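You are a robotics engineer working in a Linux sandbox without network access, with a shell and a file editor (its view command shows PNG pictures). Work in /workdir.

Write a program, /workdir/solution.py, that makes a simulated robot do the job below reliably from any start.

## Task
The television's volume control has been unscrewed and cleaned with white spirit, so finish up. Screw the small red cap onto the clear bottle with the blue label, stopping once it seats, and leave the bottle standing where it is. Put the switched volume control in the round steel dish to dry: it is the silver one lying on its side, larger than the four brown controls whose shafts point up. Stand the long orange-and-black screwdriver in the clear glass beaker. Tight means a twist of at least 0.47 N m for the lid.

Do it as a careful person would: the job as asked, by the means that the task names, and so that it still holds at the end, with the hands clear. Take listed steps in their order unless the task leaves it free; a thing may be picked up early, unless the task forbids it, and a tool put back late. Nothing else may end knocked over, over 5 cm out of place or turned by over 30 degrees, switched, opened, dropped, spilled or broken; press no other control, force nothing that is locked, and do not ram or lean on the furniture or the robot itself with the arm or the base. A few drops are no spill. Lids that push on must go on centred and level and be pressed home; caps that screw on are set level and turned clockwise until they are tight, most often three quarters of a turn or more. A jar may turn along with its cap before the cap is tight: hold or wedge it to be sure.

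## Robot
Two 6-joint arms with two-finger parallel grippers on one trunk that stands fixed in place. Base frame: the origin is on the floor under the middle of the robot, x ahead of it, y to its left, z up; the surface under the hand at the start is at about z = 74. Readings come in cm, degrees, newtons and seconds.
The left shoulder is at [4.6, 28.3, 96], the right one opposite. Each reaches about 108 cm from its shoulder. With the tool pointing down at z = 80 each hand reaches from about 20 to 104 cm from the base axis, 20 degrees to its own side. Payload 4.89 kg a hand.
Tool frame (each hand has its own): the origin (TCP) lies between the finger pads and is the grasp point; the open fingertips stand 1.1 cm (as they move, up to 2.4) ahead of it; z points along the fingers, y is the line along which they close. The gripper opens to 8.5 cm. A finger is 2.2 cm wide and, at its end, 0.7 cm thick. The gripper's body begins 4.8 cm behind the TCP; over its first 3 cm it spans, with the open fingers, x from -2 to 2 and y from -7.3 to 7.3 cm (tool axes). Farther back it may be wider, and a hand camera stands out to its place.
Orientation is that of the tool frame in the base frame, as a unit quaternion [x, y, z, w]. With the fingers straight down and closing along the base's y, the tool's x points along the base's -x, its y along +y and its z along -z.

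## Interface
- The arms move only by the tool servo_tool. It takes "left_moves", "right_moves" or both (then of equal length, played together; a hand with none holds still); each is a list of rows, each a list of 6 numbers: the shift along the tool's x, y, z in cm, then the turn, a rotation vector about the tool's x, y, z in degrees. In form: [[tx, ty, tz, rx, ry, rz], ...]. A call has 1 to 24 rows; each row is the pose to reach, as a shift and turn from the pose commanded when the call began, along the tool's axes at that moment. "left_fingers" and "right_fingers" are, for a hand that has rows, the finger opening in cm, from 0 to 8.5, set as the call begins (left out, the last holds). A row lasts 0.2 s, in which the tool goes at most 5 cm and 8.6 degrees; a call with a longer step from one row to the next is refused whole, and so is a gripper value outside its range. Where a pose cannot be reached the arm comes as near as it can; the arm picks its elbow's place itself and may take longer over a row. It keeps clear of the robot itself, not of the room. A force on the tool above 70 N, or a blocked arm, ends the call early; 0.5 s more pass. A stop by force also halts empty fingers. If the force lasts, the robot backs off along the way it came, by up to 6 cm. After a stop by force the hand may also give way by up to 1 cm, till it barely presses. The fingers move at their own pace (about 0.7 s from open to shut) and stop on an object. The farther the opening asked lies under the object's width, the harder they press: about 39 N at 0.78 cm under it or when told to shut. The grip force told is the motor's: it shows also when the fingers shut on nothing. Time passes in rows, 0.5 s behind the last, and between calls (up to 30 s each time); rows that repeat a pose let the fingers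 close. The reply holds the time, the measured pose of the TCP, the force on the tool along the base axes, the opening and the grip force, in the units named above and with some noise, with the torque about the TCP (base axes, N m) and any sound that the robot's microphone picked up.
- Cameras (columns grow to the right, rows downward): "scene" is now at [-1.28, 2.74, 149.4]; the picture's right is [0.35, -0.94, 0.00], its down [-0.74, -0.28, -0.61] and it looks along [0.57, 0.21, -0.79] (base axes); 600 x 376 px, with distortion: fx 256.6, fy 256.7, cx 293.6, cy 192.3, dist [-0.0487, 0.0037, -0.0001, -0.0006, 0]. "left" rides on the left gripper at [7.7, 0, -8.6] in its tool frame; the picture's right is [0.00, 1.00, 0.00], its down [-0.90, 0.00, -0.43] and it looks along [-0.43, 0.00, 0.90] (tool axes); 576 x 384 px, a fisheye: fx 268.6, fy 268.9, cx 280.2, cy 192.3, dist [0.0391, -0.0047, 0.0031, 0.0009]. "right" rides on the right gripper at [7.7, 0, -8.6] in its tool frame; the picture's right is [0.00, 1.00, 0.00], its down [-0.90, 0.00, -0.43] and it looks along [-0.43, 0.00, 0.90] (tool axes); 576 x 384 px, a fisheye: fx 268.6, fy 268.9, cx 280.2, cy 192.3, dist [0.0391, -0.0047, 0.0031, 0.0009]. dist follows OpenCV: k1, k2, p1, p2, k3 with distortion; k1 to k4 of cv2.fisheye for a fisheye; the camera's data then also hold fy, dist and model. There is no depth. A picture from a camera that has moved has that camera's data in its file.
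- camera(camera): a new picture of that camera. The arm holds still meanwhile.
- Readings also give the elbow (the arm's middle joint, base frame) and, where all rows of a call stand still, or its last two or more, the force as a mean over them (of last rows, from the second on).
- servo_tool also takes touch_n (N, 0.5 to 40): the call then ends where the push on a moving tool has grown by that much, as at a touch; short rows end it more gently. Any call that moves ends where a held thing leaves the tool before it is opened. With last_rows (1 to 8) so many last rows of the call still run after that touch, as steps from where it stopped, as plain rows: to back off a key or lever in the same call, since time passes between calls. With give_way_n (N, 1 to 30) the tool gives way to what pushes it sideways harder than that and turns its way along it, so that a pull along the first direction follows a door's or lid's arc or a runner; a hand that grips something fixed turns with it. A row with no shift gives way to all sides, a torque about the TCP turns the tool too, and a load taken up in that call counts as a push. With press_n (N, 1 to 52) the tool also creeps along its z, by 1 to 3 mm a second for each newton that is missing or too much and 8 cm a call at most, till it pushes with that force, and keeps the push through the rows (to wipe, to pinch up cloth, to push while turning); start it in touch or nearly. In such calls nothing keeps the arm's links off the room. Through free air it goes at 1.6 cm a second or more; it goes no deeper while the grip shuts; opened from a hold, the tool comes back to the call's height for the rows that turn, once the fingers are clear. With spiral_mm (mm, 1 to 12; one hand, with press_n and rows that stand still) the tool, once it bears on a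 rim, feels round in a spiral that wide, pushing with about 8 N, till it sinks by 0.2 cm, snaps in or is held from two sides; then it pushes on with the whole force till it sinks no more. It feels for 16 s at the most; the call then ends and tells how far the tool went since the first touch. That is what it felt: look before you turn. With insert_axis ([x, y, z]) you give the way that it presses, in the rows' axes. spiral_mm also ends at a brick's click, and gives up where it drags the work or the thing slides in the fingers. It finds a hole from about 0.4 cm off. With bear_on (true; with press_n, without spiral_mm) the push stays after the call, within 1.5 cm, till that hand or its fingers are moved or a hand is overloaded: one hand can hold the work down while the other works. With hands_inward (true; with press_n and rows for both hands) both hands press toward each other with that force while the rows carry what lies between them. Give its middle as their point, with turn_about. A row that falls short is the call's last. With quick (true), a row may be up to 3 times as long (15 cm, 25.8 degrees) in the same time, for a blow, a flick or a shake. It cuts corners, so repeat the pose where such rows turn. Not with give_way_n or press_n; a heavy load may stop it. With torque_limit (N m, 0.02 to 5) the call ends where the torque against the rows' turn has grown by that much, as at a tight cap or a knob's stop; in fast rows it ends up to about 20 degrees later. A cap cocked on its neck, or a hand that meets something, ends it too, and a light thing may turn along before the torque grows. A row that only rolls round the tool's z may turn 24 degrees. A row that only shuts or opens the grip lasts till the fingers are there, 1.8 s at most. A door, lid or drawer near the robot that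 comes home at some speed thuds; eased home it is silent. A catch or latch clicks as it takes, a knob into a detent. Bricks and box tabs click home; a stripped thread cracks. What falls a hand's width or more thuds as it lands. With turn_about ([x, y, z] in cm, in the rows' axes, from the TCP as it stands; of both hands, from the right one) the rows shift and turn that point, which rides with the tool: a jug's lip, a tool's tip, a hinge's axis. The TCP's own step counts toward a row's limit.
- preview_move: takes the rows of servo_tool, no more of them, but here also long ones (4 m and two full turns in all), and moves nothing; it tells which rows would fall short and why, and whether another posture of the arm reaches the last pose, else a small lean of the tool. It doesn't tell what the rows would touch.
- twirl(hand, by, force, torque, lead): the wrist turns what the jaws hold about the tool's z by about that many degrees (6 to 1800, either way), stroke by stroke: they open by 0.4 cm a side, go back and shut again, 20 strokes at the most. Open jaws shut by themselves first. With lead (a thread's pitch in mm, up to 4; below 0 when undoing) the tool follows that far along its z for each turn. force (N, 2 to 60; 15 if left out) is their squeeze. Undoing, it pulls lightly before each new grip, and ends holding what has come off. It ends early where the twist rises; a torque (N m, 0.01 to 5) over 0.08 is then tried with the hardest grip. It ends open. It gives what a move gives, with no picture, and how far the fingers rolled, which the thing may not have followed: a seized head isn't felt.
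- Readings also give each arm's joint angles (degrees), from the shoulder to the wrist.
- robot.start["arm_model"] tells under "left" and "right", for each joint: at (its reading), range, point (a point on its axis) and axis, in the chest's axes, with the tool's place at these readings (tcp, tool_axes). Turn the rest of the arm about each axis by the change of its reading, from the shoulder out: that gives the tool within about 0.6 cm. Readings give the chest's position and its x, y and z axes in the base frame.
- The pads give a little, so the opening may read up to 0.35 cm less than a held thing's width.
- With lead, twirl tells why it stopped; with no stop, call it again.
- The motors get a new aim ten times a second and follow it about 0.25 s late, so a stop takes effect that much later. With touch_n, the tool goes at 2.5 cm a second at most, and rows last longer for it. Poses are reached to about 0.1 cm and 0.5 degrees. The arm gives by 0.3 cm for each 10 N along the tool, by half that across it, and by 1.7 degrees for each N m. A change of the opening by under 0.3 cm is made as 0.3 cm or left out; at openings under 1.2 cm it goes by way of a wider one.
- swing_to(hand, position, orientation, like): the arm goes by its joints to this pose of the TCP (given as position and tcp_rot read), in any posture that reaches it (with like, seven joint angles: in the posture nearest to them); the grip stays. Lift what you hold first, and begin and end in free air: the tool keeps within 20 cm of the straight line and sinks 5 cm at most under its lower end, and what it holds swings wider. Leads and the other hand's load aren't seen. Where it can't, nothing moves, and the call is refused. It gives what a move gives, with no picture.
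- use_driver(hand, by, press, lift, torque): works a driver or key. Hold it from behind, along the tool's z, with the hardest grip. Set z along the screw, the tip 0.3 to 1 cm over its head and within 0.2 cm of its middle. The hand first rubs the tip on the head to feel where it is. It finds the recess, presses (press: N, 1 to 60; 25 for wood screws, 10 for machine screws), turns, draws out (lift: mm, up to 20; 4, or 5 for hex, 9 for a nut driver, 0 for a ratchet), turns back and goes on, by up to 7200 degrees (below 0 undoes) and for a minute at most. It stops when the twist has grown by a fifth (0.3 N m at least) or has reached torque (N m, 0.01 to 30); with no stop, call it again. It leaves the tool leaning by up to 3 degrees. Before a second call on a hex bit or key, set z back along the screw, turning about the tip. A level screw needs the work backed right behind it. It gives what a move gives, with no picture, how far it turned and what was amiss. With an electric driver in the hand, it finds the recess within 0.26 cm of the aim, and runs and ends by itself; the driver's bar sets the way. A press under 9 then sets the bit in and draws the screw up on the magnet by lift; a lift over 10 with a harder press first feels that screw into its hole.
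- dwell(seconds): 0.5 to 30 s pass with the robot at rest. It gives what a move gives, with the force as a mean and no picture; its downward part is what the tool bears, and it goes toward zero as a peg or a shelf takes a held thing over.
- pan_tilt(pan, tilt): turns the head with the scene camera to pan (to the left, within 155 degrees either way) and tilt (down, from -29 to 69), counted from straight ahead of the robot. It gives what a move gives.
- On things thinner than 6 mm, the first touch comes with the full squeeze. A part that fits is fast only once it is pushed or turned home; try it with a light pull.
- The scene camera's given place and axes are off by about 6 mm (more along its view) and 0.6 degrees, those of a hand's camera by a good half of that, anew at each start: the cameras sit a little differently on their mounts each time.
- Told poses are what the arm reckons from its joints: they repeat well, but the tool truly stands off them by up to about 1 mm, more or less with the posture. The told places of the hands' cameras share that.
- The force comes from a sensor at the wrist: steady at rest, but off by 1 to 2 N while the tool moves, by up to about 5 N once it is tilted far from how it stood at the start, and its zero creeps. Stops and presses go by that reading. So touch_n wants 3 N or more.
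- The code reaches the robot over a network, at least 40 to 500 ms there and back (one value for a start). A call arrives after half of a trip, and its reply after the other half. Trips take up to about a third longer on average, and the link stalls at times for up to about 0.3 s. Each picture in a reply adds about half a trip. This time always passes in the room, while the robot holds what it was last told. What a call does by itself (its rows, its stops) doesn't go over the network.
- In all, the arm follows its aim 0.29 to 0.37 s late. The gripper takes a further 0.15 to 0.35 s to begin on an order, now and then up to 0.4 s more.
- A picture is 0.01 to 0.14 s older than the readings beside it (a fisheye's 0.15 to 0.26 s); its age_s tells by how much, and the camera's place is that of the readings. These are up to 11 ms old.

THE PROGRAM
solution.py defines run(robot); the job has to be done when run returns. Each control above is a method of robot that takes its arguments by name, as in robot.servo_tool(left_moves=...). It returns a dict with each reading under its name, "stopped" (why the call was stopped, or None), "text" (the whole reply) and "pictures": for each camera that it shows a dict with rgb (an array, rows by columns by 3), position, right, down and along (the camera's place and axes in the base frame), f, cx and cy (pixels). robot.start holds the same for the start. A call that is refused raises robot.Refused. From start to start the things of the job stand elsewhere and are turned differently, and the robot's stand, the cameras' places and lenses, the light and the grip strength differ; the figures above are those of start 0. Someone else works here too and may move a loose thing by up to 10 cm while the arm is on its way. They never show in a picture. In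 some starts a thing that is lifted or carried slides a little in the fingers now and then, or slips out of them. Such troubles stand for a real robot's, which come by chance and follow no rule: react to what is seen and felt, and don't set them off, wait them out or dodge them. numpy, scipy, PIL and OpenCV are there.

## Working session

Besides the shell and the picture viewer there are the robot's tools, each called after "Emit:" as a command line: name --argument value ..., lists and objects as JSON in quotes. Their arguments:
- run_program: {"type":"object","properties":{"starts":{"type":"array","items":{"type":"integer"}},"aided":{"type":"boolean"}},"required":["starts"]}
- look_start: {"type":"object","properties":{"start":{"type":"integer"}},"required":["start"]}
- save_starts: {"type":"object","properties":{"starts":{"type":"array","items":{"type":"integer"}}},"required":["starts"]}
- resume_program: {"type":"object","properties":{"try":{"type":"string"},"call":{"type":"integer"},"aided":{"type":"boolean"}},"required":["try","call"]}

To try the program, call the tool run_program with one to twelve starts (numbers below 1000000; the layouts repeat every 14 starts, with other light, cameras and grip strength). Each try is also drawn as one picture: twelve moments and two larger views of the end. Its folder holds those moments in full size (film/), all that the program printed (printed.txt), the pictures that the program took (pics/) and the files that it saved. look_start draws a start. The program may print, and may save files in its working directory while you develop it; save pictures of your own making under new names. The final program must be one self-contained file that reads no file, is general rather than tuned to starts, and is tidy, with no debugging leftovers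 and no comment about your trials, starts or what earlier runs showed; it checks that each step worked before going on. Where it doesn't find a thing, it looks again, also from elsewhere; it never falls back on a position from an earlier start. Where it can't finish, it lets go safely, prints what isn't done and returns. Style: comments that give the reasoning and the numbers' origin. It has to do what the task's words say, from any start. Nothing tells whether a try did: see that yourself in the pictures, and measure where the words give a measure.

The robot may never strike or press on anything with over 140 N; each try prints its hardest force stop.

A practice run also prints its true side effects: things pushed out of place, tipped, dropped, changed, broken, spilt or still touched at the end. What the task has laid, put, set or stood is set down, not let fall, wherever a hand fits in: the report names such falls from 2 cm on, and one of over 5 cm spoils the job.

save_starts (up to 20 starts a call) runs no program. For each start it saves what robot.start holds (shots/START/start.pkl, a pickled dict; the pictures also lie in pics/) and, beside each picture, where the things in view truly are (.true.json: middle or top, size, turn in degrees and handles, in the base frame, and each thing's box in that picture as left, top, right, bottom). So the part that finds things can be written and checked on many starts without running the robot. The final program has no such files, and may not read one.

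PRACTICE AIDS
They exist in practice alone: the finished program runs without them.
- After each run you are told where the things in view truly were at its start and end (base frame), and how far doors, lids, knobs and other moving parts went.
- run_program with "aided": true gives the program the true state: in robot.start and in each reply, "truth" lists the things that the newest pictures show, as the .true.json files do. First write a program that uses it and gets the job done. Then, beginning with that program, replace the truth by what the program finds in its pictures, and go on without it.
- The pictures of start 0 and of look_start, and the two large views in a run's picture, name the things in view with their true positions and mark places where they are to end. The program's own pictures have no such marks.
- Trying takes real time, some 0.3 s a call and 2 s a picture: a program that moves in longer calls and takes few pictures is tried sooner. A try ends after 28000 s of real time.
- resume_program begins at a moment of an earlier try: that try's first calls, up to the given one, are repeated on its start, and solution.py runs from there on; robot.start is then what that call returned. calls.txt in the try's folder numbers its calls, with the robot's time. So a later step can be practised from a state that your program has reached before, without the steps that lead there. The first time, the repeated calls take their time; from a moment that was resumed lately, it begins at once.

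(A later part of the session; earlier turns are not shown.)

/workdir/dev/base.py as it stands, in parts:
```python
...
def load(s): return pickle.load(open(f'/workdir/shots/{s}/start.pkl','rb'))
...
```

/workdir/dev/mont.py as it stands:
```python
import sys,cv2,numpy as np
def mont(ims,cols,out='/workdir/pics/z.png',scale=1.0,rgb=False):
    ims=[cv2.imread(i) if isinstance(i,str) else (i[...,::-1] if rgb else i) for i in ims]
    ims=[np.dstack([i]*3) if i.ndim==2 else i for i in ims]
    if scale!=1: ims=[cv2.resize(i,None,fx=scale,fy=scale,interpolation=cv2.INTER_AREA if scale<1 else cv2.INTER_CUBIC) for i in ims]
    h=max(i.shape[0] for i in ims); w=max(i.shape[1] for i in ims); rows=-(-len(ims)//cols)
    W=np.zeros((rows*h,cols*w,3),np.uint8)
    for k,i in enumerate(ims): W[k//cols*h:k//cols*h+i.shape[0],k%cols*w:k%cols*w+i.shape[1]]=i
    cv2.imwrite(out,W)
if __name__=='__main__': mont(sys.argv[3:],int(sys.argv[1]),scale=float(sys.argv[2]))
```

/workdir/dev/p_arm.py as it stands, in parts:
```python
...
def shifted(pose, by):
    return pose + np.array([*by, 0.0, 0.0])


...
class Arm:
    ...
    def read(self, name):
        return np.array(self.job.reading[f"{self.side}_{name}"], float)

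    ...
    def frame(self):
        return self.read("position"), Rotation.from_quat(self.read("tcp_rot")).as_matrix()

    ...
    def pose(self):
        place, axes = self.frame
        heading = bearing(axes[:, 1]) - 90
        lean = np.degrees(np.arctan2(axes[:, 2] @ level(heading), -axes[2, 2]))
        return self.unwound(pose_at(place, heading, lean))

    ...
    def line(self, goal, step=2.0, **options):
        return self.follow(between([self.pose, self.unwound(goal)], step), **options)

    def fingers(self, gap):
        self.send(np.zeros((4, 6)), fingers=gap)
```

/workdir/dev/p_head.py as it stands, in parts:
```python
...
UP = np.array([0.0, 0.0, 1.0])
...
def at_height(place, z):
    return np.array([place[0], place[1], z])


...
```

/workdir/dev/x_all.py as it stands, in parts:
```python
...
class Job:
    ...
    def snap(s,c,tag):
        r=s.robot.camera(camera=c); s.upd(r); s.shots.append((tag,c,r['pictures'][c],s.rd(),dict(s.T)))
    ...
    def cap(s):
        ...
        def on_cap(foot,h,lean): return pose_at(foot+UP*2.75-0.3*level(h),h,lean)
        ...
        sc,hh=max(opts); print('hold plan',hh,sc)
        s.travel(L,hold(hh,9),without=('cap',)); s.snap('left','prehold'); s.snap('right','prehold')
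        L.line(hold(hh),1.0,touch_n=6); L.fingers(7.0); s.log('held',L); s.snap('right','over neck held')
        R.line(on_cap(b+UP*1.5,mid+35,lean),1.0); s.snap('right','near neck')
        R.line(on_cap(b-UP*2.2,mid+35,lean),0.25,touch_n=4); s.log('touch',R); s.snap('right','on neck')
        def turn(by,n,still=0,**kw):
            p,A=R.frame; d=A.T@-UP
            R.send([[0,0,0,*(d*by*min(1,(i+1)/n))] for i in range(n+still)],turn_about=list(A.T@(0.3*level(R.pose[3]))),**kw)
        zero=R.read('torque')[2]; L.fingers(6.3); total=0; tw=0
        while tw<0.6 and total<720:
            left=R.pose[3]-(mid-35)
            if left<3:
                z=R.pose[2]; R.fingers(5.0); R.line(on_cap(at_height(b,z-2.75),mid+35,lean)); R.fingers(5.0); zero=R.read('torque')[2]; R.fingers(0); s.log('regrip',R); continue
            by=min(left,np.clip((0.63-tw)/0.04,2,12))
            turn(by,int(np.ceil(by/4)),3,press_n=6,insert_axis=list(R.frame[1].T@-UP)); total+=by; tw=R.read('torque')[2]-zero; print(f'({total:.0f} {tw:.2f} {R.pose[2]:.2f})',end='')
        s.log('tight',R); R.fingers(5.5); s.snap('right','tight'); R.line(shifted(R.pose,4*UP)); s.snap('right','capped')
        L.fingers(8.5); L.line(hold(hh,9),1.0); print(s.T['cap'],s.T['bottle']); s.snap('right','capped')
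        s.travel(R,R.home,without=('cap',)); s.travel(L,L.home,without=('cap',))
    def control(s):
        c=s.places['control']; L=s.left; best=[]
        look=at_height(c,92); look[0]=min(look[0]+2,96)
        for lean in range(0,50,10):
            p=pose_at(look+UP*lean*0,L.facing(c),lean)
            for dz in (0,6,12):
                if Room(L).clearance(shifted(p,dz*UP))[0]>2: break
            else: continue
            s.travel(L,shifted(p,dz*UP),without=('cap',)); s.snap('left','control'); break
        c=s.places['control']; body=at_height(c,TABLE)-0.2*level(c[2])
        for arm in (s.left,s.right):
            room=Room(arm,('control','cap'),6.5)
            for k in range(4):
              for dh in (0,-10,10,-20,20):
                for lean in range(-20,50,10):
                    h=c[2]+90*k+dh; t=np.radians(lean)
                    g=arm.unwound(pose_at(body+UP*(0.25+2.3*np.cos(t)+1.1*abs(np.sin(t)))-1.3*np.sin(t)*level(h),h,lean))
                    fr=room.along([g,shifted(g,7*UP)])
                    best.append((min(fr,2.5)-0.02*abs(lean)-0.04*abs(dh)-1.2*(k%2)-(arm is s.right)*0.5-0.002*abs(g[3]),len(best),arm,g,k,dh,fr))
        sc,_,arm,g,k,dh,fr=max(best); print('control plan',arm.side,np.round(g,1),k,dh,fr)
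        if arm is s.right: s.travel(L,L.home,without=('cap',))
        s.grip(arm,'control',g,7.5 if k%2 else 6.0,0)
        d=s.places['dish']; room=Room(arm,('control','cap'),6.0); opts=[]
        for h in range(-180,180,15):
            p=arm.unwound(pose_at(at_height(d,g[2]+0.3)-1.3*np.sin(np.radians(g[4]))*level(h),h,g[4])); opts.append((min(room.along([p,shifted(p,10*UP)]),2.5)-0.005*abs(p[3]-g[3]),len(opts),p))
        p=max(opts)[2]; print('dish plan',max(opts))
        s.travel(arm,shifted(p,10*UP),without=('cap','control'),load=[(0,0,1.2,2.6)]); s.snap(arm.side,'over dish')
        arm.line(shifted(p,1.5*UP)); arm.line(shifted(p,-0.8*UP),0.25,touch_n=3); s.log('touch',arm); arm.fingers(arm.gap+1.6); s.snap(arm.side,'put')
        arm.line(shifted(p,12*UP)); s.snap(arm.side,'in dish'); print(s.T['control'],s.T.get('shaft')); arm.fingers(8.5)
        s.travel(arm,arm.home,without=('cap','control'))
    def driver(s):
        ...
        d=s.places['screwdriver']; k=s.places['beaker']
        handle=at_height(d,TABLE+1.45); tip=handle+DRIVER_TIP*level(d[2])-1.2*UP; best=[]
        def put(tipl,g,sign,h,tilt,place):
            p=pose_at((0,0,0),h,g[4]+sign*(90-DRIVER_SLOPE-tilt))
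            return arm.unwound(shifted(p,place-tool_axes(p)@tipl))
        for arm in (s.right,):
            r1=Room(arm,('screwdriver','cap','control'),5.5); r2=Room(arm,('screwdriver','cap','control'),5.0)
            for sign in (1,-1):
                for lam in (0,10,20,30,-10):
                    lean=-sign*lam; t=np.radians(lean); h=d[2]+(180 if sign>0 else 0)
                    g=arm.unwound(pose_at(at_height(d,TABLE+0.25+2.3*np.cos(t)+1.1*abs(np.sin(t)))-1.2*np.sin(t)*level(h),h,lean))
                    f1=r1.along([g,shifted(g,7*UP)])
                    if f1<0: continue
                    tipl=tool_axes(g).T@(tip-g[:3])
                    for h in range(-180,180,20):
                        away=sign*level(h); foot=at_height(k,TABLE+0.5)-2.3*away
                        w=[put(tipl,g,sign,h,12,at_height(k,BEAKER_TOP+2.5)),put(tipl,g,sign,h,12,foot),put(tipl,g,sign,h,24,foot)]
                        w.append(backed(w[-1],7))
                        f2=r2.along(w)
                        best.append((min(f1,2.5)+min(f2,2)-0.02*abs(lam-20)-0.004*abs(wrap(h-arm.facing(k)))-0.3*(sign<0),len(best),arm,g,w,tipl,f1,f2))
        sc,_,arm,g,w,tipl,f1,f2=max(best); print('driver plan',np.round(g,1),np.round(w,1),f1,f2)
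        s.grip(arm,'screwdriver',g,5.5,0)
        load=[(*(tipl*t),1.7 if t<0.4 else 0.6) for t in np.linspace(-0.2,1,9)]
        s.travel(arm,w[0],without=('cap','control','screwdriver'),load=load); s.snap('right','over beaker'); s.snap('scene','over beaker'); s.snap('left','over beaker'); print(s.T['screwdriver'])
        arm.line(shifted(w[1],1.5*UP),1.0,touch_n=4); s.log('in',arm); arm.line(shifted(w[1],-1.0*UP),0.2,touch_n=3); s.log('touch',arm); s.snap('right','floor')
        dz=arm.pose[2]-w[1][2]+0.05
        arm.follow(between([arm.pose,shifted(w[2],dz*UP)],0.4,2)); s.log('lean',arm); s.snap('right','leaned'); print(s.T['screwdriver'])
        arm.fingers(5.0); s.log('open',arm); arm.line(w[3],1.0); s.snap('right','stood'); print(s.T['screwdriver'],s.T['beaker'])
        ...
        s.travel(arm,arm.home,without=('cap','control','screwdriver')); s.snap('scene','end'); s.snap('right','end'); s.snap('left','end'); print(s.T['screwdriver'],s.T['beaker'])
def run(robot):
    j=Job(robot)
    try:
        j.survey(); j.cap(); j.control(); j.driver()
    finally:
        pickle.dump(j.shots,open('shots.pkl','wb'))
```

View /workdir/runs/006_start2/film.png

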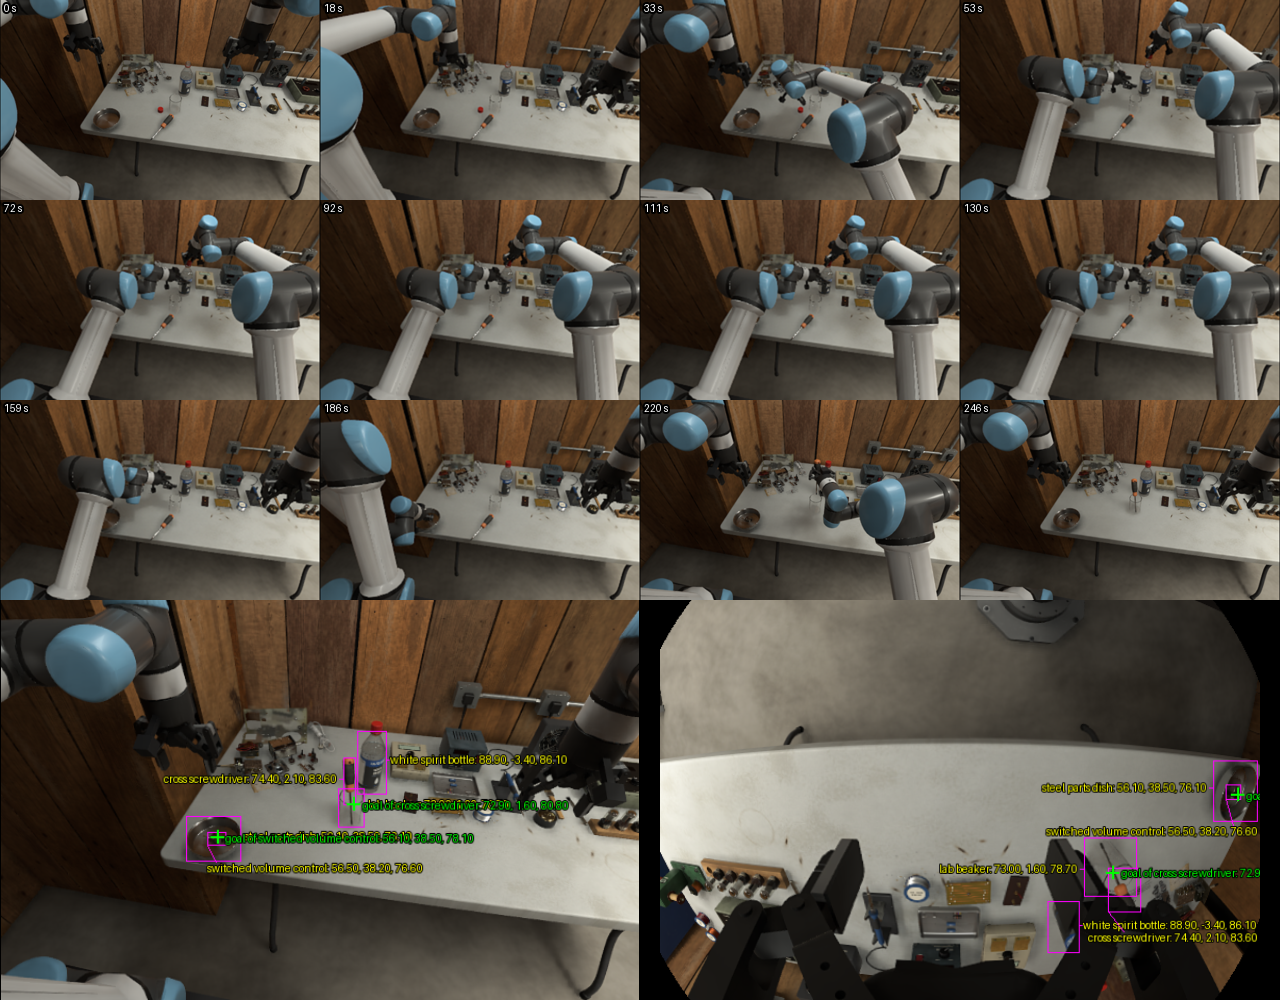

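```bash
cd /workdir/dev
python3 - <<'E'
s=open('x_all.py').read()
s=s.replace("z=R.pose[2]; R.fingers(5.0); R.line(on_cap(at_height(b,z-2.75),mid+35,lean)); R.fingers(5.0); zero=","z=R.pose[2]; R.fingers(5.0); print('opened',R.pose[2],end=' '); R.line(on_cap(at_height(b,z-2.75),mid+35,lean)); print(R.pose[2],end=' '); R.fingers(5.0); print(R.pose[2],end=' '); zero=")
s=s.replace("            by=min(left,np.clip((0.63","""            if not near:
                h=R.pose[3]; turn(left,int(np.ceil(left/3.5)),2,press_n=6,insert_axis=list(R.frame[1].T@-UP),torque_limit=0.25); total+=h-R.pose[3]; tw=R.read('torque')[2]-zero; near=bool(s.reading['stopped']) or tw>0.15; print(f'[{total:.0f} {tw:.2f} {R.pose[2]:.2f}]',end=''); continue
            by=min(left,np.clip((0.63""").replace("total=0; tw=0","total=0; tw=0; near=False").replace("0.04,2,12))","0.05,2,7))")
s=s.replace("g[2]+0.3)","g[2]+1.4)")
s=s.replace("-2.3*away","-0.6*away").replace("put(tipl,g,sign,h,24,foot)","put(tipl,g,sign,h,14,foot)").replace("for lam in (0,10,20,30,-10)","for lam in (0,10,20,30,40,-10)").replace("abs(lam-20)","abs(lam-30)")
open('x_all.py','w').write(s)
E
cat p_head.py p_arm.py p_plan.py x_all.py > ../solution.py
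```

```text
(no output)
```

Emit:
run_program --starts '[0,4,5,8]' --aided true

```text
start 0: the program ran to its end; ended at 205 s after 115 calls; force stops 0; side effects: screwdriver on the floor; picture: runs/007_start0/film.png
truly, at the start (base frame, cm): white spirit bottle middle [87.2, -12.2, 86.1], turned 24.0 degrees; switched volume control middle [79.4, 8.9, 75.2], turned -129.0 degrees; steel parts dish middle [62.7, 25.1, 76.1], turned -175.0 degrees; cross screwdriver middle [57.9, -10.6, 75.5], turned 96.0 degrees; lab beaker middle [73.8, -13.6, 78.7], turned 88.0 degrees
truly, at the end (base frame, cm): white spirit bottle middle [87.2, -12.2, 86.1], turned 21.0 degrees; switched volume control middle [84.6, 4.2, 75.2], turned 142.0 degrees; steel parts dish middle [62.7, 25.1, 76.1], turned -175.0 degrees; cross screwdriver middle [30.4, -6.1, 0.8], turned 35.0 degrees; lab beaker middle [73.8, -13.6, 78.7], turned 88.0 degrees
truly, parts that move: meter range dial turns from 0 (shut) to 180 (open) degrees: 0 at the start, 0 to 0 on the way, 0 at the end; volume shaft turns from 0 (shut) to 300 (open) degrees: 0 at the start, 0 to 0 on the way, 0 at the end; 1M control shaft turns from 0 (shut) to 280 (open) degrees: 0 at the start, 0 to 0 on the way, 0 at the end; 500R control shaft turns from 0 (shut) to 280 (open) degrees: 0 at the start, 0 to 0 on the way, 0 at the end; 250K control shaft turns from 0 (shut) to 280 (open) degrees: 0 at the start, 0 to 0 on the way, 0 at the end; 50K control shaft turns from 0 (shut) to 280 (open) degrees: 0 at the start, 0 to 0 on the way, 0 at the end; nylon tuning sleeve turns from 0 (shut) to 300 (open) degrees: -0 at the start, -0 to -0 on the way, -0 at the end
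095
down 175.2 |  | right [ 58.6 -16.8  76.8 -83.9 -30.1] [0.8 0.2 1.4] [-0.11  0.1   0.08] 5.48 0.1 []
grip 177.3 |  | right [ 58.6 -16.8  76.8 -83.8 -30. ] [0.7 0.4 1.8] [-0.15  0.11  0.08] 3.35 39.0 []
lift 179.6 |  | right [ 58.5 -16.9  82.8 -83.9 -30.2] [1.1 0.1 0.4] [-0.1   0.14  0.07] 3.35 38.9 []
   {'name': 'cross screwdriver', 'centre': [57.9, -10.7, 81.6], 'size': [20.4, 3.4, 3.1], 'yaw': 96.0, 'tilt': 0, 'foot_top_z': [80.0, 83.2], 'handles': [[58.5, -16.3, 81.5]]} {'name': 'volume shaft', 'centre': [81.9, 5.5, 75.2], 'handles': [[81.7, 5.7, 75.2]], 'moves': 'turns', 'axis': [0.79, -0.61, 0.0], 'pivot': [83.4, 4.4, 75.2], 'now': 0.0, 'shut_open': [0.0, 300.0]}
STOP 181.4 | stopped in row 6 (right hand): the held thing left the tool; the commanded pose is now the | right [ 61.3 -16.2  93.  -67.4 -18.6] [ 0.2 -0.3  0.2] [ 0.05  0.02 -0.01] 0.0 28.9 []
   moved screwdriver [57.9, -10.7, 81.6] [47.5, -7.8, 73.1] 181.4
   moved screwdriver [47.5, -7.8, 73.1] [43.3, -7.2, 61.1] 181.4
   moved screwdriver [43.3, -7.2, 61.1] [40.1, -7.2, 28.1] 181.4
{'name': 'cross screwdriver', 'centre': [40.1, -7.2, 28.1], 'size': [20.4, 3.4, 3.1], 'yaw': -130.0, 'tilt': 69, 'foot_top_z': [23.5, 32.8], 'handles': [[43.5, -2.9, 26.7]]}
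in 188.3 |  | right [ 75.3 -13.1  92.5  20.1  43.6] [-0.4 -1.8 -0.4] [ 0.12 -0.01  0.19] 0.0 28.7 ['heard: thud, thud']
touch 191.6 |  | right [ 75.3 -13.   89.9  20.   43.6] [ 0.2 -1.8  0.1] [0.12 0.1  0.22] 0.0 28.3 []
   moved screwdriver [40.1, -7.2, 28.1] [30.4, -6.1, 0.8] 191.6
lean 192.9 |  | right [ 75.8 -12.8  89.9  20.   41.6] [ 0.2 -1.6  0.1] [0.12 0.08 0.19] 0.0 28.5 []
{'name': 'cross screwdriver', 'centre': [30.4, -6.1, 0.8], 'size': [20.4, 3.4, 3.1], 'yaw': 35.0, 'tilt': 173, 'foot_top_z': [-2.0, 3.5], 'handles': [[25.8, -9.2, 1.5]]}
open 195.1 |  | right [ 75.8 -12.8  89.9  20.   41.6] [ 0.5 -1.8  0. ] [0.13 0.11 0.21] 5.0 0.1 []
{'name': 'cross screwdriver', 'centre': [30.4, -6.1, 0.8], 'size': [20.4, 3.4, 3.1], 'yaw': 35.0, 'tilt': 173, 'foot_top_z': [-2.0, 3.5], 'handles': [[25.8, -9.2, 1.5]]} {'name': 'lab beaker', 'centre': [73.8, -13.6, 78.7], 'size': [7.5, 7.1, 9.5], 'yaw': 88.0, 'tilt': 0, 'foot_top_z': [74.0, 83.5]}
{'name': 'cross screwdriver', 'centre': [30.4, -6.1, 0.8], 'size': [20.4, 3.4, 3.1], 'yaw': 35.0, 'tilt': 173, 'foot_top_z': [-2.0, 3.5], 'handles': [[25.8, -9.2, 1.5]]} {'name': 'lab beaker', 'centre': [73.8, -13.6, 78.7], 'size': [7.5, 7.1, 9.5], 'yaw': 88.0, 'tilt': 0, 'foot_top_z': [74.0, 83.5]}

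start 4: the program ran to its end; ended at 239 s after 136 calls; force stops 0; side effects: none; picture: runs/007_start4/film.png
truly, at the start (base frame, cm): white spirit bottle middle [88.5, -15.8, 86.1], turned 179.0 degrees; switched volume control middle [98.4, 0.5, 75.2], turned -108.0 degrees; steel parts dish middle [59.6, 27.1, 76.1], turned 91.0 degrees; cross screwdriver middle [68.3, -18.2, 75.5], turned 177.0 degrees; lab beaker middle [63.9, -32.1, 78.7], turned -127.0 degrees
truly, at the end (base frame, cm): white spirit bottle middle [88.5, -15.8, 86.1], turned 179.0 degrees; switched volume control middle [93.1, 0.4, 75.2], turned -28.0 degrees; steel parts dish middle [59.6, 27.1, 76.1], turned 91.0 degrees; cross screwdriver middle [66.4, -31.9, 84.0], turned -179.0 degrees; lab beaker middle [63.9, -32.1, 78.7], turned -126.0 degrees
truly, parts that move: meter range dial turns from 0 (shut) to 180 (open) degrees: 0 at the start, 0 to 0 on the way, 0 at the end; nylon tuning sleeve turns from 0 (shut) to 300 (open) degrees: -0 at the start, -0 to -0 on the way, -0 at the end; 1M control shaft turns from 0 (shut) to 280 (open) degrees: 0 at the start, 0 to 0 on the way, 0 at the end; volume shaft turns from 0 (shut) to 300 (open) degrees: 0 at the start, 0 to 0 on the way, 0 at the end; 500R control shaft turns from 0 (shut) to 280 (open) degrees: 0 at the start, 0 to 0 on the way, 0 at the end; 250K control shaft turns from 0 (shut) to 280 (open) degrees: 0 at the start, 0 to 0 on the way, 0 at the end; black tuning shaft turns from 0 (shut) to 270 (open) degrees: -0 at the start, -0 to -0 on the way, -0 at the end; 50K control shaft turns from 0 (shut) to 280 (open) degrees: 0 at the start, 0 to 0 on the way, 0 at the end
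300.0]}
driver plan [ 74.1 -18.5  76.7  -3.  -10. ] [[ 66.  -32.1 102.1  -0.   63.7]
 [ 65.4 -32.1  90.6  -0.   63.7]
 [ 66.  -32.1  90.5  -0.   61.7]
 [ 59.8 -32.1  93.8  -0.   61.7]] 2.4989618898539105 5.108241916421153
down 208.7 |  | right [ 74.2 -18.5  76.7  -3.2 -10. ] [0.6 0.1 0.2] [-0.02  0.09  0.05] 5.52 0.0 []
grip 210.9 |  | right [ 74.2 -18.5  76.7  -3.2  -9.8] [1.4 0.2 0.2] [-0.05  0.18  0.04] 3.36 40.5 []
lift 213.1 |  | right [ 74.1 -18.5  82.7  -2.7 -10. ] [ 0.4  0.5 -1.3] [-0.05  0.02  0.02] 3.36 40.4 []
   {'name': 'cross screwdriver', 'centre': [68.2, -18.3, 81.6], 'size': [20.4, 3.4, 3.1], 'yaw': 178.0, 'tilt': 0, 'foot_top_z': [80.0, 83.1], 'handles': [[73.8, -18.5, 81.5]]} {'name': 'volume shaft', 'centre': [96.0, -0.5, 75.2], 'handles': [[96.3, -0.6, 75.2]], 'moves': 'turns', 'axis': [-0.88, 0.47, 0.0], 'pivot': [94.4, 0.4, 75.2], 'now': 0.0, 'shut_open': [0.0, 300.0]}
   moved screwdriver [68.2, -18.3, 81.6] [65.6, -32.0, 96.1] 217.8
{'name': 'cross screwdriver', 'centre': [65.5, -32.0, 96.1], 'size': [20.4, 3.4, 3.1], 'yaw': 180.0, 'tilt': 73, 'foot_top_z': [85.8, 106.3], 'handles': [[67.2, -32.0, 101.5]]}
in 223.2 |  | right [ 65.5 -32.   92.    0.   63.9] [-4.5 -3.2  3. ] [0.26 0.09 0.33] 3.23 35.9 []
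touch 225.9 | stopped in row 11 (right hand): the force on the tool changed by as much as was asked; the | right [ 65.5 -32.1  90.5  -0.1  63.9] [-4.2 -2.9  4. ] [0.24 0.03 0.31] 3.23 36.3 []
lean 227.3 |  | right [ 66.  -32.1  90.4  -0.   61.8] [-4.5 -2.9  3.3] [0.22 0.09 0.29] 3.23 35.8 []
{'name': 'cross screwdriver', 'centre': [65.3, -32.1, 84.4], 'size': [20.4, 3.4, 3.1], 'yaw': 179.0, 'tilt': 72, 'foot_top_z': [74.2, 94.7], 'handles': [[67.1, -32.1, 89.8]]}
open 229.5 |  | right [ 66.  -32.1  90.4  -0.   61.8] [-4.3 -2.9  4.1] [0.22 0.1  0.29] 5.0 0.0 []
   moved screwdriver [65.3, -32.1, 84.4] [66.4, -31.9, 84.0] 231.6
{'name': 'cross screwdriver', 'centre': [66.4, -31.9, 84.0], 'size': [20.4, 3.4, 3.1], 'yaw': -179.0, 'tilt': 54, 'foot_top_z': [74.8, 93.2], 'handles': [[70.0, -31.8, 88.4]]} {'name': 'lab beaker', 'centre': [63.9, -32.1, 78.7], 'size': [7.5, 7.1, 9.5], 'yaw': -126.0, 'tilt': 0, 'foot_top_z': [74.0, 83.5]}
{'name': 'cross screwdriver', 'centre': [66.4, -31.9, 84.0], 'size': [20.4, 3.4, 3.1], 'yaw': -179.0, 'tilt': 54, 'foot_top_z': [74.8, 93.2], 'handles': [[70.0, -31.8, 88.4]]} {'name': 'lab beaker', 'centre': [63.9, -32.1, 78.7], 'size': [7.5, 7.1, 9.5], 'yaw': -126.0, 'tilt': 0, 'foot_top_z': [74.0, 83.5]}

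start 5: the program ran to its end; ended at 220 s after 116 calls; force stops 0; side effects: none; picture: runs/007_start5/film.png
truly, at the start (base frame, cm): white spirit bottle middle [95.2, -1.9, 86.1], turned 151.0 degrees; switched volume control middle [84.8, -0.8, 75.2], turned 95.0 degrees; steel parts dish middle [58.6, 28.0, 76.1], turned -179.0 degrees; cross screwdriver middle [57.0, -14.8, 75.5], turned 47.0 degrees; lab beaker middle [72.0, -34.4, 78.7], turned 26.0 degrees
truly, at the end (base frame, cm): white spirit bottle middle [95.2, -1.9, 86.1], turned 149.0 degrees; switched volume control middle [59.7, 29.0, 76.6], turned 113.0 degrees; steel parts dish middle [58.6, 28.0, 76.1], turned -179.0 degrees; cross screwdriver middle [73.6, -34.4, 83.6], turned 175.0 degrees; lab beaker middle [72.0, -34.4, 78.7], turned 26.0 degrees
truly, parts that move: meter range dial turns from 0 (shut) to 180 (open) degrees: 0 at the start, 0 to 0 on the way, 0 at the end; volume shaft turns from 0 (shut) to 300 (open) degrees: 0 at the start, 0 to 0 on the way, 0 at the end; 1M control shaft turns from 0 (shut) to 280 (open) degrees: 0 at the start, 0 to 0 on the way, 0 at the end; channel shaft turns from 0 (shut) to 330 (open) degrees: 0 at the start, 0 to 0 on the way, 0 at the end; 250K control shaft turns from 0 (shut) to 280 (open) degrees: 0 at the start, 0 to 0 on the way, 0 at the end; 500R control shaft turns from 0 (shut) to 280 (open) degrees: 0 at the start, 0 to 0 on the way, 0 at the end; nylon tuning sleeve turns from 0 (shut) to 300 (open) degrees: -0 at the start, -0 to -0 on the way, -0 at the end; black tuning shaft turns from 0 (shut) to 270 (open) degrees: -0 at the start, -0 to -0 on the way, -0 at the end
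, 29.7, 76.6], 'now': 0.0, 'shut_open': [0.0, 300.0]}
driver plan [  52.7  -19.3   76.8 -133.   -30. ] [[ 74.2 -34.4 102.5   0.   43.7]
 [ 73.6 -34.4  91.    0.   43.7]
 [ 74.1 -34.4  90.9   0.   41.7]
 [ 69.5 -34.4  96.1   0.   41.7]] 3.5167295593006287 5.192992555756509
down 185.4 |  | right [  52.8  -19.4   76.8 -132.8  -30. ] [1.6 0.3 0.1] [-0.04  0.22  0.09] 5.51 0.1 []
grip 187.6 |  | right [  52.7  -19.4   76.8 -132.8  -29.8] [ 1.  -0.2  0.3] [-0.02  0.18  0.07] 3.37 37.1 []
lift 190.2 |  | right [  52.7  -19.4   82.8 -133.2  -29.7] [ 1.5  0.3 -1.2] [-0.05  0.22  0.05] 3.37 37.7 []
   {'name': 'cross screwdriver', 'centre': [57.0, -14.8, 81.5], 'size': [20.4, 3.4, 3.1], 'yaw': 46.0, 'tilt': 1, 'foot_top_z': [79.9, 83.1], 'handles': [[53.1, -18.9, 81.5]]} {'name': 'volume shaft', 'centre': [58.0, 31.4, 76.6], 'handles': [[57.9, 31.7, 76.6]], 'moves': 'turns', 'axis': [0.39, -0.92, 0.0], 'pivot': [58.8, 29.7, 76.6], 'now': 0.0, 'shut_open': [0.0, 300.0]}
   moved screwdriver [57.0, -14.8, 81.5] [73.4, -34.4, 95.9] 197.3
{'name': 'cross screwdriver', 'centre': [73.4, -34.4, 95.9], 'size': [20.4, 3.4, 3.1], 'yaw': 178.0, 'tilt': 74, 'foot_top_z': [85.6, 106.2], 'handles': [[75.0, -34.4, 101.3]]}
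in 202.8 |  | right [ 73.5 -34.4  92.5   0.3  43.5] [ 1.6  2.1 -0.1] [-0.23  0.25 -0.18] 3.23 38.1 []
touch 205.6 | stopped in row 11 (right hand): the force on the tool changed by as much as was asked; the | right [ 73.6 -34.4  90.9   0.3  43.5] [1.8 1.7 1. ] [-0.17  0.25 -0.13] 3.23 37.4 []
lean 207.0 |  | right [ 74.1 -34.4  90.9  -0.4  41.6] [1.1 2.  0.5] [-0.22  0.25 -0.17] 3.23 37.5 []
{'name': 'cross screwdriver', 'centre': [73.1, -34.4, 84.5], 'size': [20.4, 3.4, 3.1], 'yaw': 179.0, 'tilt': 72, 'foot_top_z': [74.3, 94.7], 'handles': [[74.9, -34.4, 89.8]]}
open 209.3 |  | right [ 74.1 -34.4  90.9  -0.4  41.6] [0.7 1.9 1.3] [-0.21  0.2  -0.17] 5.05 0.2 []
{'name': 'cross screwdriver', 'centre': [73.6, -34.4, 83.6], 'size': [20.4, 3.4, 3.1], 'yaw': 175.0, 'tilt': 59, 'foot_top_z': [74.0, 93.3], 'handles': [[76.6, -34.7, 88.4]]} {'name': 'lab beaker', 'centre': [72.0, -34.4, 78.7], 'size': [7.5, 7.1, 9.5], 'yaw': 26.0, 'tilt': 0, 'foot_top_z': [74.0, 83.5]}
{'name': 'cross screwdriver', 'centre': [73.6, -34.4, 83.6], 'size': [20.4, 3.4, 3.1], 'yaw': 175.0, 'tilt': 59, 'foot_top_z': [74.0, 93.3], 'handles': [[76.6, -34.7, 88.4]]} {'name': 'lab beaker', 'centre': [72.0, -34.4, 78.7], 'size': [7.5, 7.1, 9.5], 'yaw': 26.0, 'tilt': 0, 'foot_top_z': [74.0, 83.5]}

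start 8: the program ran to its end; ended at 456 s after 236 calls; force stops 0; side effects: spirit broken; picture: runs/007_start8/film.png
truly, at the start (base frame, cm): white spirit bottle middle [81.2, -9.7, 86.1], turned -161.0 degrees; switched volume control middle [93.8, 3.0, 75.2], turned 155.0 degrees; steel parts dish middle [59.6, 23.6, 76.1], turned 107.0 degrees; cross screwdriver middle [63.5, -33.6, 75.5], turned 67.0 degrees; lab beaker middle [47.4, -32.9, 78.7], turned 19.0 degrees
truly, at the end (base frame, cm): white spirit bottle middle [81.3, -9.6, 86.1], turned 106.0 degrees; switched volume control middle [59.3, 23.7, 76.6], turned 148.0 degrees; steel parts dish middle [59.6, 23.6, 76.1], turned 107.0 degrees; cross screwdriver middle [55.9, -31.8, 75.2], turned 43.0 degrees; lab beaker middle [47.3, -32.7, 78.7], turned 19.0 degrees; volume shaft middle [56.5, 24.7, 76.6], turned to 0.0 degrees (shut 0.0, open 300.0)
truly, parts that move: meter range dial turns from 0 (shut) to 180 (open) degrees: 0 at the start, 0 to 0 on the way, 0 at the end; nylon tuning sleeve turns from 0 (shut) to 300 (open) degrees: -0 at the start, -0 to -0 on the way, -0 at the end; channel shaft turns from 0 (shut) to 330 (open) degrees: 0 at the start, 0 to 0 on the way, 0 at the end; volume shaft turns from 0 (shut) to 300 (open) degrees: 0 at the start, 0 to 0 on the way, 0 at the end; 1M control shaft turns from 0 (shut) to 280 (open) degrees: 0 at the start, 0 to 0 on the way, 0 at the end; 500R control shaft turns from 0 (shut) to 280 (open) degrees: 0 at the start, 0 to 0 on the way, 0 at the end; 250K control shaft turns from 0 (shut) to 280 (open) degrees: 0 at the start, 0 to 0 on the way, 0 at the end; black tuning shaft turns from 0 (shut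) to 270 (open) degrees: -0 at the start, -0 to -0 on the way, -0 at the end
 [[ 49.1 -34.3 102.5 -40.   43.7]
 [ 48.6 -33.9  91.  -40.   43.7]
 [ 49.  -34.3  90.9 -40.   41.7]
 [ 45.5 -31.3  96.1 -40.   41.7]] 3.5167295593006287 5.192992555756509
down 423.5 |  | right [  61.1  -39.4   76.7 -113.2  -30.2] [-1.  -0.8  0.9] [ 0.04 -0.14 -0.07] 5.52 0.2 []
grip 425.8 |  | right [  61.1  -39.4   76.8 -113.2  -30.2] [-1.2 -0.7  1.1] [ 0.05 -0.17 -0.06] 3.36 39.1 []
lift 428.4 |  | right [  61.1  -39.4   82.7 -113.2  -30.2] [-1.1 -0.8 -0.6] [ 0.05 -0.15 -0.08] 3.36 39.0 []
   {'name': 'cross screwdriver', 'centre': [63.5, -33.6, 81.5], 'size': [20.4, 3.4, 3.1], 'yaw': 68.0, 'tilt': 0, 'foot_top_z': [79.9, 83.1], 'handles': [[61.3, -38.8, 81.5]]} {'name': 'volume shaft', 'centre': [56.5, 24.7, 76.6], 'handles': [[56.3, 24.9, 76.6]], 'moves': 'turns', 'axis': [0.85, -0.52, 0.0], 'pivot': [58.1, 23.7, 76.6], 'now': 0.0, 'shut_open': [0.0, 300.0]}
STOP 430.8 | stopped in row 6 (right hand): the held thing left the tool; the commanded pose is now the | right [  53.9  -39.7   98.6 -113.2  -29.9] [-1.  -0.6  0.5] [ 0.05 -0.13 -0.07] 0.0 24.9 []
   moved screwdriver [63.5, -33.6, 81.5] [55.9, -31.8, 75.2] 430.8
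{'name': 'cross screwdriver', 'centre': [55.9, -31.8, 75.2], 'size': [20.4, 3.4, 3.1], 'yaw': 43.0, 'tilt': 101, 'foot_top_z': [72.6, 77.9], 'handles': [[51.7, -35.6, 75.6]]}
in 436.8 |  | right [ 48.6 -33.9  92.5 -39.9  43.6] [1.6 1.6 0.3] [-0.03  0.08 -0.26] 0.0 24.4 []
touch 440.3 |  | right [ 48.6 -33.9  89.9 -39.9  43.6] [1.6 1.2 0.8] [ 0.03  0.1  -0.22] 0.0 24.2 []
lean 442.0 |  | right [ 49.  -34.3  90.  -39.9  41.9] [1.4 1.5 0. ] [-0.04  0.06 -0.21] 0.0 24.9 []
{'name': 'cross screwdriver', 'centre': [55.9, -31.8, 75.2], 'size': [20.4, 3.4, 3.1], 'yaw': 43.0, 'tilt': 101, 'foot_top_z': [72.6, 77.9], 'handles': [[51.7, -35.6, 75.6]]}
open 444.6 |  | right [ 49.  -34.3  90.  -39.9  41.9] [1.5 1.5 0.2] [-0.04  0.08 -0.22] 5.0 0.1 []
{'name': 'cross screwdriver', 'centre': [55.9, -31.8, 75.2], 'size': [20.4, 3.4, 3.1], 'yaw': 43.0, 'tilt': 101, 'foot_top_z': [72.6, 77.9], 'handles': [[51.7, -35.6, 75.6]]} {'name': 'lab beaker', 'centre': [47.3, -32.7, 78.7], 'size': [7.5, 7.1, 9.5], 'yaw': 19.0, 'tilt': 0, 'foot_top_z': [74.0, 83.5]}
{'name': 'cross screwdriver', 'centre': [55.9, -31.8, 75.2], 'size': [20.4, 3.4, 3.1], 'yaw': 43.0, 'tilt': 101, 'foot_top_z': [72.6, 77.9], 'handles': [[51.7, -35.6, 75.6]]} {'name': 'lab beaker', 'centre': [47.3, -32.7, 78.7], 'size': [7.5, 7.1, 9.5], 'yaw': 19.0, 'tilt': 0, 'foot_top_z': [74.0, 83.5]}
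```

```bash
cd /workdir; f(){ sed -E "s/'size': \[[^]]*\], //g; s/'name': //g; s/\{'volume shaft.*//; s/'foot_top_z'//g; s/; the commanded[^|]*//; s/; the c? ?\|/|/" $1 | cut -c1-$2; }; echo 8; f runs/007_start8/printed.txt 600 | sed -n '1,16p'; echo 0;  f runs/007_start0/printed.txt 220 | grep -A10 'control plan'; echo 4;  f runs/007_start4/printed.txt 220 | grep -A9 'control plan'
```

```text
8
cap plan 25 28.30140530207102 2.5
down 35.2 |  | right [64.7  4.9 76.8 28.5 25.2] [ 0.4 -0.2  1.1] [0.01 0.07 0.01] 5.52 0.1 []
grip 37.5 |  | right [64.7  4.8 76.8 28.3 25. ] [ 0.2 -0.3  0.9] [0.04 0.02 0.  ] 3.44 38.2 []
lift 39.6 | stopped in row 5 (right hand): the held thing left the tool| right [64.7  4.8 81.5 28.3 24.7] [-0.1 -0.1  0.8] [ 0.02 -0.01 -0.03] 0.0 29.2 []
   {'lid', 'centre': [64.8, 4.9, 75.1], 'yaw': -91.0, 'tilt': 0, : [74.0, 76.2]} 
hold plan -45.0 3.0
held 55.8 |  | left [ 80.8  -9.2  86.6 -45.   64.9] [-0.2 -1.8  0.6] [0.18 0.19 0.01] 7.28 14.0 []
touch 60.9 | stopped in row 12 (right hand): the force on the tool changed by as much as was asked| right [ 81.   -9.9 100.3  48.9  25.2] [-0.4 -1.2  1.4] [ 0.06 -0.03 -0.03] 0.0 29.1 []
[70 -0.05 100.14]opened 100.13 99.93 99.93 regrip 81.0 |  | right [ 81.1 -10.   99.9  48.8  25. ] [-0.2 -0.3  1.8] [-0.03  0.    0.14] 2.76 38.5 []
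[72 -0.38 99.93](79 0.31 99.91)(85 -0.01 99.87)(92 0.37 99.84)(97 0.34 99.77)(103 0.22 99.75)(110 0.05 99.75)(117 0.36 99.73)(122 0.45 99.70)(126 0.45 99.69)(130 0.37 99.68)(135 0.27 99.67)(142 0.13 99.65)opened 99.65 99.38 99.39 regrip 114.8 |  | right [ 80.9 -10.   99.4  48.4  25. ] [-0.9 -0.3  1.7] [0.31 0.27 0.  ] 2.56 39.1 []
(149 0.21 99.38)(156 0.10 99.36)(163 0.10 99.33)(170 0.38 99.28)(175 0.29 99.27)(181 0.15 99.24)(188 0.00 99.20)(195 0.33 99.23)(201 0.06 99.19)(208 -0.08 99.19)opened 99.19 99.15 99.16 regrip 143.7 |  | right [81.  -9.9 99.2 48.8 25.1] [ 0.4 -1.4  1. ] [0.15 0.03 0.02] 2.64 38.5 []
(215 0.01 99.15)(222 -0.01 99.15)(229 0.10 99.17)(236 -0.01 99.17)(243 0.04 99.17)(250 -0.03 99.14)(257 0.03 99.16)(264 -0.02 99.15)(271 -0.02 99.14)(278 -0.03 99.15)opened 99.15 98.73 98.75 regrip 172.5 |  | right [ 81.  -10.   98.8  48.8  24.5] [-0.4  0.   0.9] [0.1  0.02 0.03] 2.6 38.9 []
(285 0.08 98.75)(292 0.16 98.73)(299 0.37 98.71)(305 0.37 98.71)(310 0.18 98.72)(317 0.45 98.71)(320 0.48 98.70)(323 0.42 98.70)(328 0.38 98.71)(333 0.23 98.71)(340 -0.05 98.70)(347 0.11 98.67)opened 98.67 98.29 98.29 regrip 205.1 |  | right [ 81.  -10.   98.3  48.4  25.2] [ 0.4 -1.2  1.4] [ 0.08 -0.1  -0.02] 2.36 38.7 []
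(354 0.06 98.30)(361 0.25 98.28)(368 0.30 98.29)(374 0.17 98.29)(381 -0.02 98.29)(388 0.03 98.29)(395 0.05 98.27)(402 -0.02 98.27)(409 -0.01 98.26)(416 0.00 98.28)(421 0.02 98.30)opened 98.3 97.97 97.95 regrip 235.0 |  | right [ 81.  -10.   98.   48.6  24.9] [-0.7 -0.6  1.1] [ 0.02 -0.1  -0.04] 2.56 38.4 []
(428 0.04 97.95)(435 0.05 97.95)(442 0.05 97.95)(449 0.04 97.95)(456 0.03 97.95)(463 0.04 97.94)(470 0.03 97.94)(477 0.00 97.96)(484 0.03 97.94)(491 0.05 97.96)opened 97.96 97.72 97.7 regrip 263.4 |  | right [ 81.  -10.   97.7  48.5  24.7] [ 0.1 -0.6  0.7] [ 0.03 -0.11 -0.04] 2.44 39.1 []
(498 0.20 97.70)(505 0.21 97.70)(512 0.27 97.70)(519 0.03 97.69)(526 0.24 97.68)(533 0.30 97.71)(539 0.22 97.71)(546 0.15 97.72)(553 -0.13 97.71)(560 -0.13 97.72)(564 0.12 97.72)opened 97.72 97.46 97.45 regrip 292.6 |  | right [ 81.  -10.   97.5  48.5  25.2] [-0.2 -0.6  1. ] [ 0.   -0.14 -0.06] 2.44 38.9 []
0
control plan left [79.5  9.1 76.6 51.   0. ] 2 0 3.8499999999999943
down 140.2 |  | left [79.6  9.1 76.6 50.8  0.1] [-0.7  0.5  3.3] [-0.04 -0.03  0.01] 6.04 0.5 []
grip 142.3 |  | left [79.6  9.1 76.5 50.8  0.3] [0.1 0.1 0.5] [0.01 0.02 0.02] 0.0 27.4 []
   moved control [79.4, 8.9, 75.2] [84.6, 4.2, 75.2] 142.3
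lift 144.6 |  | left [79.5  9.1 82.6 51.3 -0.3] [ 0.   0.  -0.1] [0.   0.02 0.  ] 0.0 27.4 []
   {'switched volume control', 'centre': [84.6, 4.2, 75.2], 'yaw': 142.0, 'tilt': 0, : [74.0, 76.4]} 
dish plan (np.float64(1.7378636662258347), 16, array([62.7 , 25.1 , 77.95, 60.  ,  0.  ]))
touch 151.9 | stopped in row 10 (left hand): the force on the tool changed by as much as was asked| left [62.7 25.  77.8 59.9 -0.1] [ 0.1 -0.2  0.9] [-0.01  0.01  0.02] 0.0 27.7 []
{'switched volume control', 'centre': [84.6, 4.2, 75.2], 'yaw': 142.0, 'tilt': 0, : [74.0, 76.4]} 
driver plan [ 58.6 -16.8  76.8 -84.  -30. ] [[ 75.8 -12.9 102.5  20.   43.7]
 [ 75.3 -13.1  91.   20.   43.7]
4
control plan left [ 97.8   0.9  76.8 -18.   30. ] 1 0 3.6899346400575155
   moved control [98.4, 0.5, 75.2] [93.3, 0.3, 75.2] 169.2
down 172.9 |  | left [ 97.9   0.8  76.8 -18.3  30.1] [ 0.8 -1.9  1.9] [0.24 0.25 0.05] 7.48 0.0 []
grip 175.5 |  | left [ 97.9   0.8  76.8 -17.7  30.1] [ 0.6 -2.3  1.2] [0.27 0.17 0.09] 0.0 24.3 []
lift 177.9 |  | left [ 97.7   0.9  82.8 -18.3  30. ] [ 0.3 -2.4  0.7] [0.29 0.11 0.1 ] 0.0 24.3 []
   {'switched volume control', 'centre': [93.1, 0.4, 75.2], 'yaw': -28.0, 'tilt': 0, : [74.0, 76.4]} 
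dish plan (np.float64(1.3276610498025652), 11, array([ 58.97214821,  27.26823238,  78.19185843, -15.        ,
        30.        ]))
touch 186.7 | stopped in row 10 (left hand): the force on the tool changed by as much as was asked| left [ 59.   27.3  78.  -14.9  30.2] [ 0.6 -3.   1.8] [0.34 0.17 0.11] 0.0 24.3 []
{'switched volume control', 'centre': [93.1, 0.4, 75.2], 'yaw': -28.0, 'tilt': 0, : [74.0, 76.4]} 
```

```bash
cd /workdir/dev
awk '$2>132 && $2<183' ../runs/007_start0/calls.txt | tr '\n' ';'; awk '$2>420 && $2<432' ../runs/007_start8/calls.txt | tr '\n' ';'
python3 - <<'E'
s=open('x_all.py').read()
s=s[:s.index('def run(robot):')]
open('x_t.py','w').write(s+'''
def run(robot):
    j=Job(robot); R=j.right
    def show(): j.snap('right','x'); t=j.T['screwdriver']; p,A=R.frame; print(j.reading['t'],np.round(R.pose,1),R.gap,np.round(A.T@(t['handles'][0]-p),2),t['tilt'],t['yaw'],(j.reading['stopped'] or '')[:50])
    show()
    for k in range(3): j.reading=robot.dwell(seconds=1.5); show()
    for k in range(8): R.line(shifted(R.pose,2.5*UP),1.5); show()
''')
E
cat p_head.py p_arm.py p_plan.py x_t.py > ../solution.py
python3 - <<'E'
import pickle,sys
sys.path.insert(0,'/workdir/dev')
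from mont import mont
S=pickle.load(open('/workdir/runs/007_start0/shots.pkl','rb'))
mont([s[2]['rgb'] for s in S if s[0] in ('above control','grip control','grip screwdriver')],3,rgb=True,scale=0.8)
E
```

```text
67 132.7 s servo_tool;68 132.8 s camera;69 136.6 s servo_tool;70 136.7 s camera;71 140.2 s servo_tool;72 142.3 s servo_tool;73 142.4 s camera;74 144.6 s servo_tool;75 144.7 s camera;76 147.5 s servo_tool;77 147.6 s camera;78 149.4 s servo_tool;79 151.9 s servo_tool;80 153.8 s servo_tool;81 153.9 s camera;82 156.1 s servo_tool;83 156.1 s camera;84 158.7 s servo_tool;85 161.7 s servo_tool;86 165.0 s servo_tool;87 165.1 s camera;88 167.2 s servo_tool;89 167.3 s camera;90 171.6 s servo_tool;91 171.7 s camera;92 175.2 s servo_tool;93 177.3 s servo_tool;94 177.4 s camera;95 179.6 s servo_tool;96 179.7 s camera;97 181.4 s servo_tool;98 181.5 s camera;99 181.7 s camera;100 181.8 s camera;213 423.5 s servo_tool;214 425.8 s servo_tool;215 426.0 s camera;216 428.4 s servo_tool;217 428.6 s camera;218 430.8 s servo_tool;219 431.0 s camera;220 431.4 s camera;221 431.7 s camera;
```

View /workdir/pics/z.png

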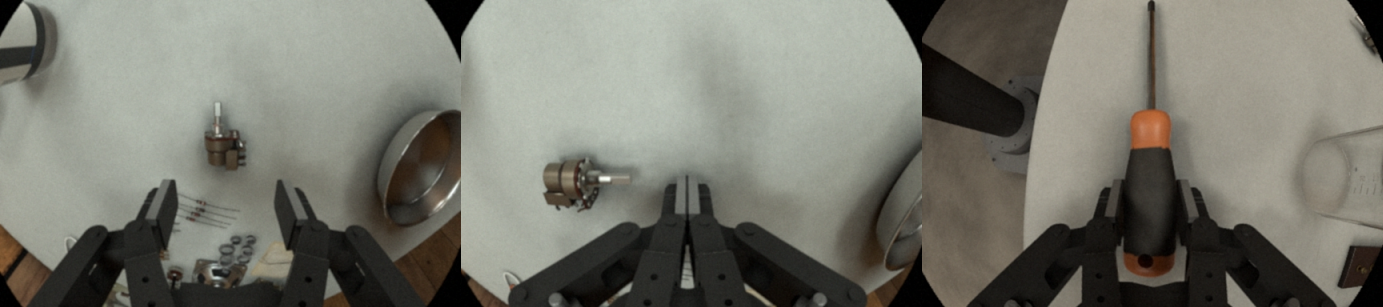

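Emit:
resume_program --try "007_start0" --call 95 --aided true

```text
start 0: the program crashed; ended at 180 s after 0 calls; force stops 0; side effects: screwdriver is still touched; picture: runs/008_start0/film.png
truly, at the start (base frame, cm): white spirit bottle middle [87.2, -12.2, 86.1], turned 24.0 degrees; switched volume control middle [79.4, 8.9, 75.2], turned -129.0 degrees; steel parts dish middle [62.7, 25.1, 76.1], turned -175.0 degrees; cross screwdriver middle [57.9, -10.6, 75.5], turned 96.0 degrees; lab beaker middle [73.8, -13.6, 78.7], turned 88.0 degrees
truly, at the end (base frame, cm): white spirit bottle middle [87.2, -12.2, 86.1], turned 21.0 degrees; switched volume control middle [84.6, 4.2, 75.2], turned 142.0 degrees; steel parts dish middle [62.7, 25.1, 76.1], turned -175.0 degrees; cross screwdriver middle [57.9, -10.7, 81.6], turned 96.0 degrees; lab beaker middle [73.8, -13.6, 78.7], turned 88.0 degrees; turret board middle [83.0, -22.5, 74.9], turned -96.0 degrees; circuit board middle [82.5, -33.5, 74.8], turned -86.0 degrees; lid middle [87.2, -12.2, 97.6], turned 26.0 degrees; volume shaft middle [81.9, 5.5, 75.2], turned to 0.0 degrees (shut 0.0, open 300.0); solder reel middle [80.3, -45.7, 75.5], turned -90.0 degrees; yellow-violet-red power resistor middle [89.5, -36.0, 74.8], turned -90.0 degrees; brown-black-orange power resistor middle [91.1, -36.0, 74.8], turned -88.0 degrees; orange-white-red resistor middle [85.7, 12.7, 74.2], turned -62.0 degrees; axial capacitor middle [93.7, -37.5, 74.9], turned -90.0 degrees; parts tray middle [93.5, -38.0, 74.9], turned -90.0 degrees; brown-black-brown resistor middle [86.6, 13.3, 74.2], turned -60.0 degrees
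truly, parts that move: meter range dial turns from 0 (shut) to 180 (open) degrees: 0 at the start, 0 to 0 on the way, 0 at the end; nylon tuning sleeve turns from 0 (shut) to 300 (open) degrees: -0 at the start, -0 to -0 on the way, -0 at the end; volume shaft turns from 0 (shut) to 300 (open) degrees: 0 at the start, 0 to 0 on the way, 0 at the end
Traceback (most recent call last):
  File "solution.py", line 447, in run
    j=Job(robot); R=j.right
  File "solution.py", line 315, in __init__
    s.upd(robot.start); s.shots=[('start',c,robot.start['pictures'][c],s.rd(),dict(s.T)) for c in ('scene','left','right')]
                                            ~~~~~~~~~~~~~~~~~~~~~~~^^^
KeyError: 'scene'
```

```bash
cd /workdir/dev; sed -i "s/for c in ('scene','left','right')\]/for c in robot.start['pictures']]/" x_t.py x_all.py; cat p_head.py p_arm.py p_plan.py x_t.py > ../solution.py
```

```text
(no output)
```

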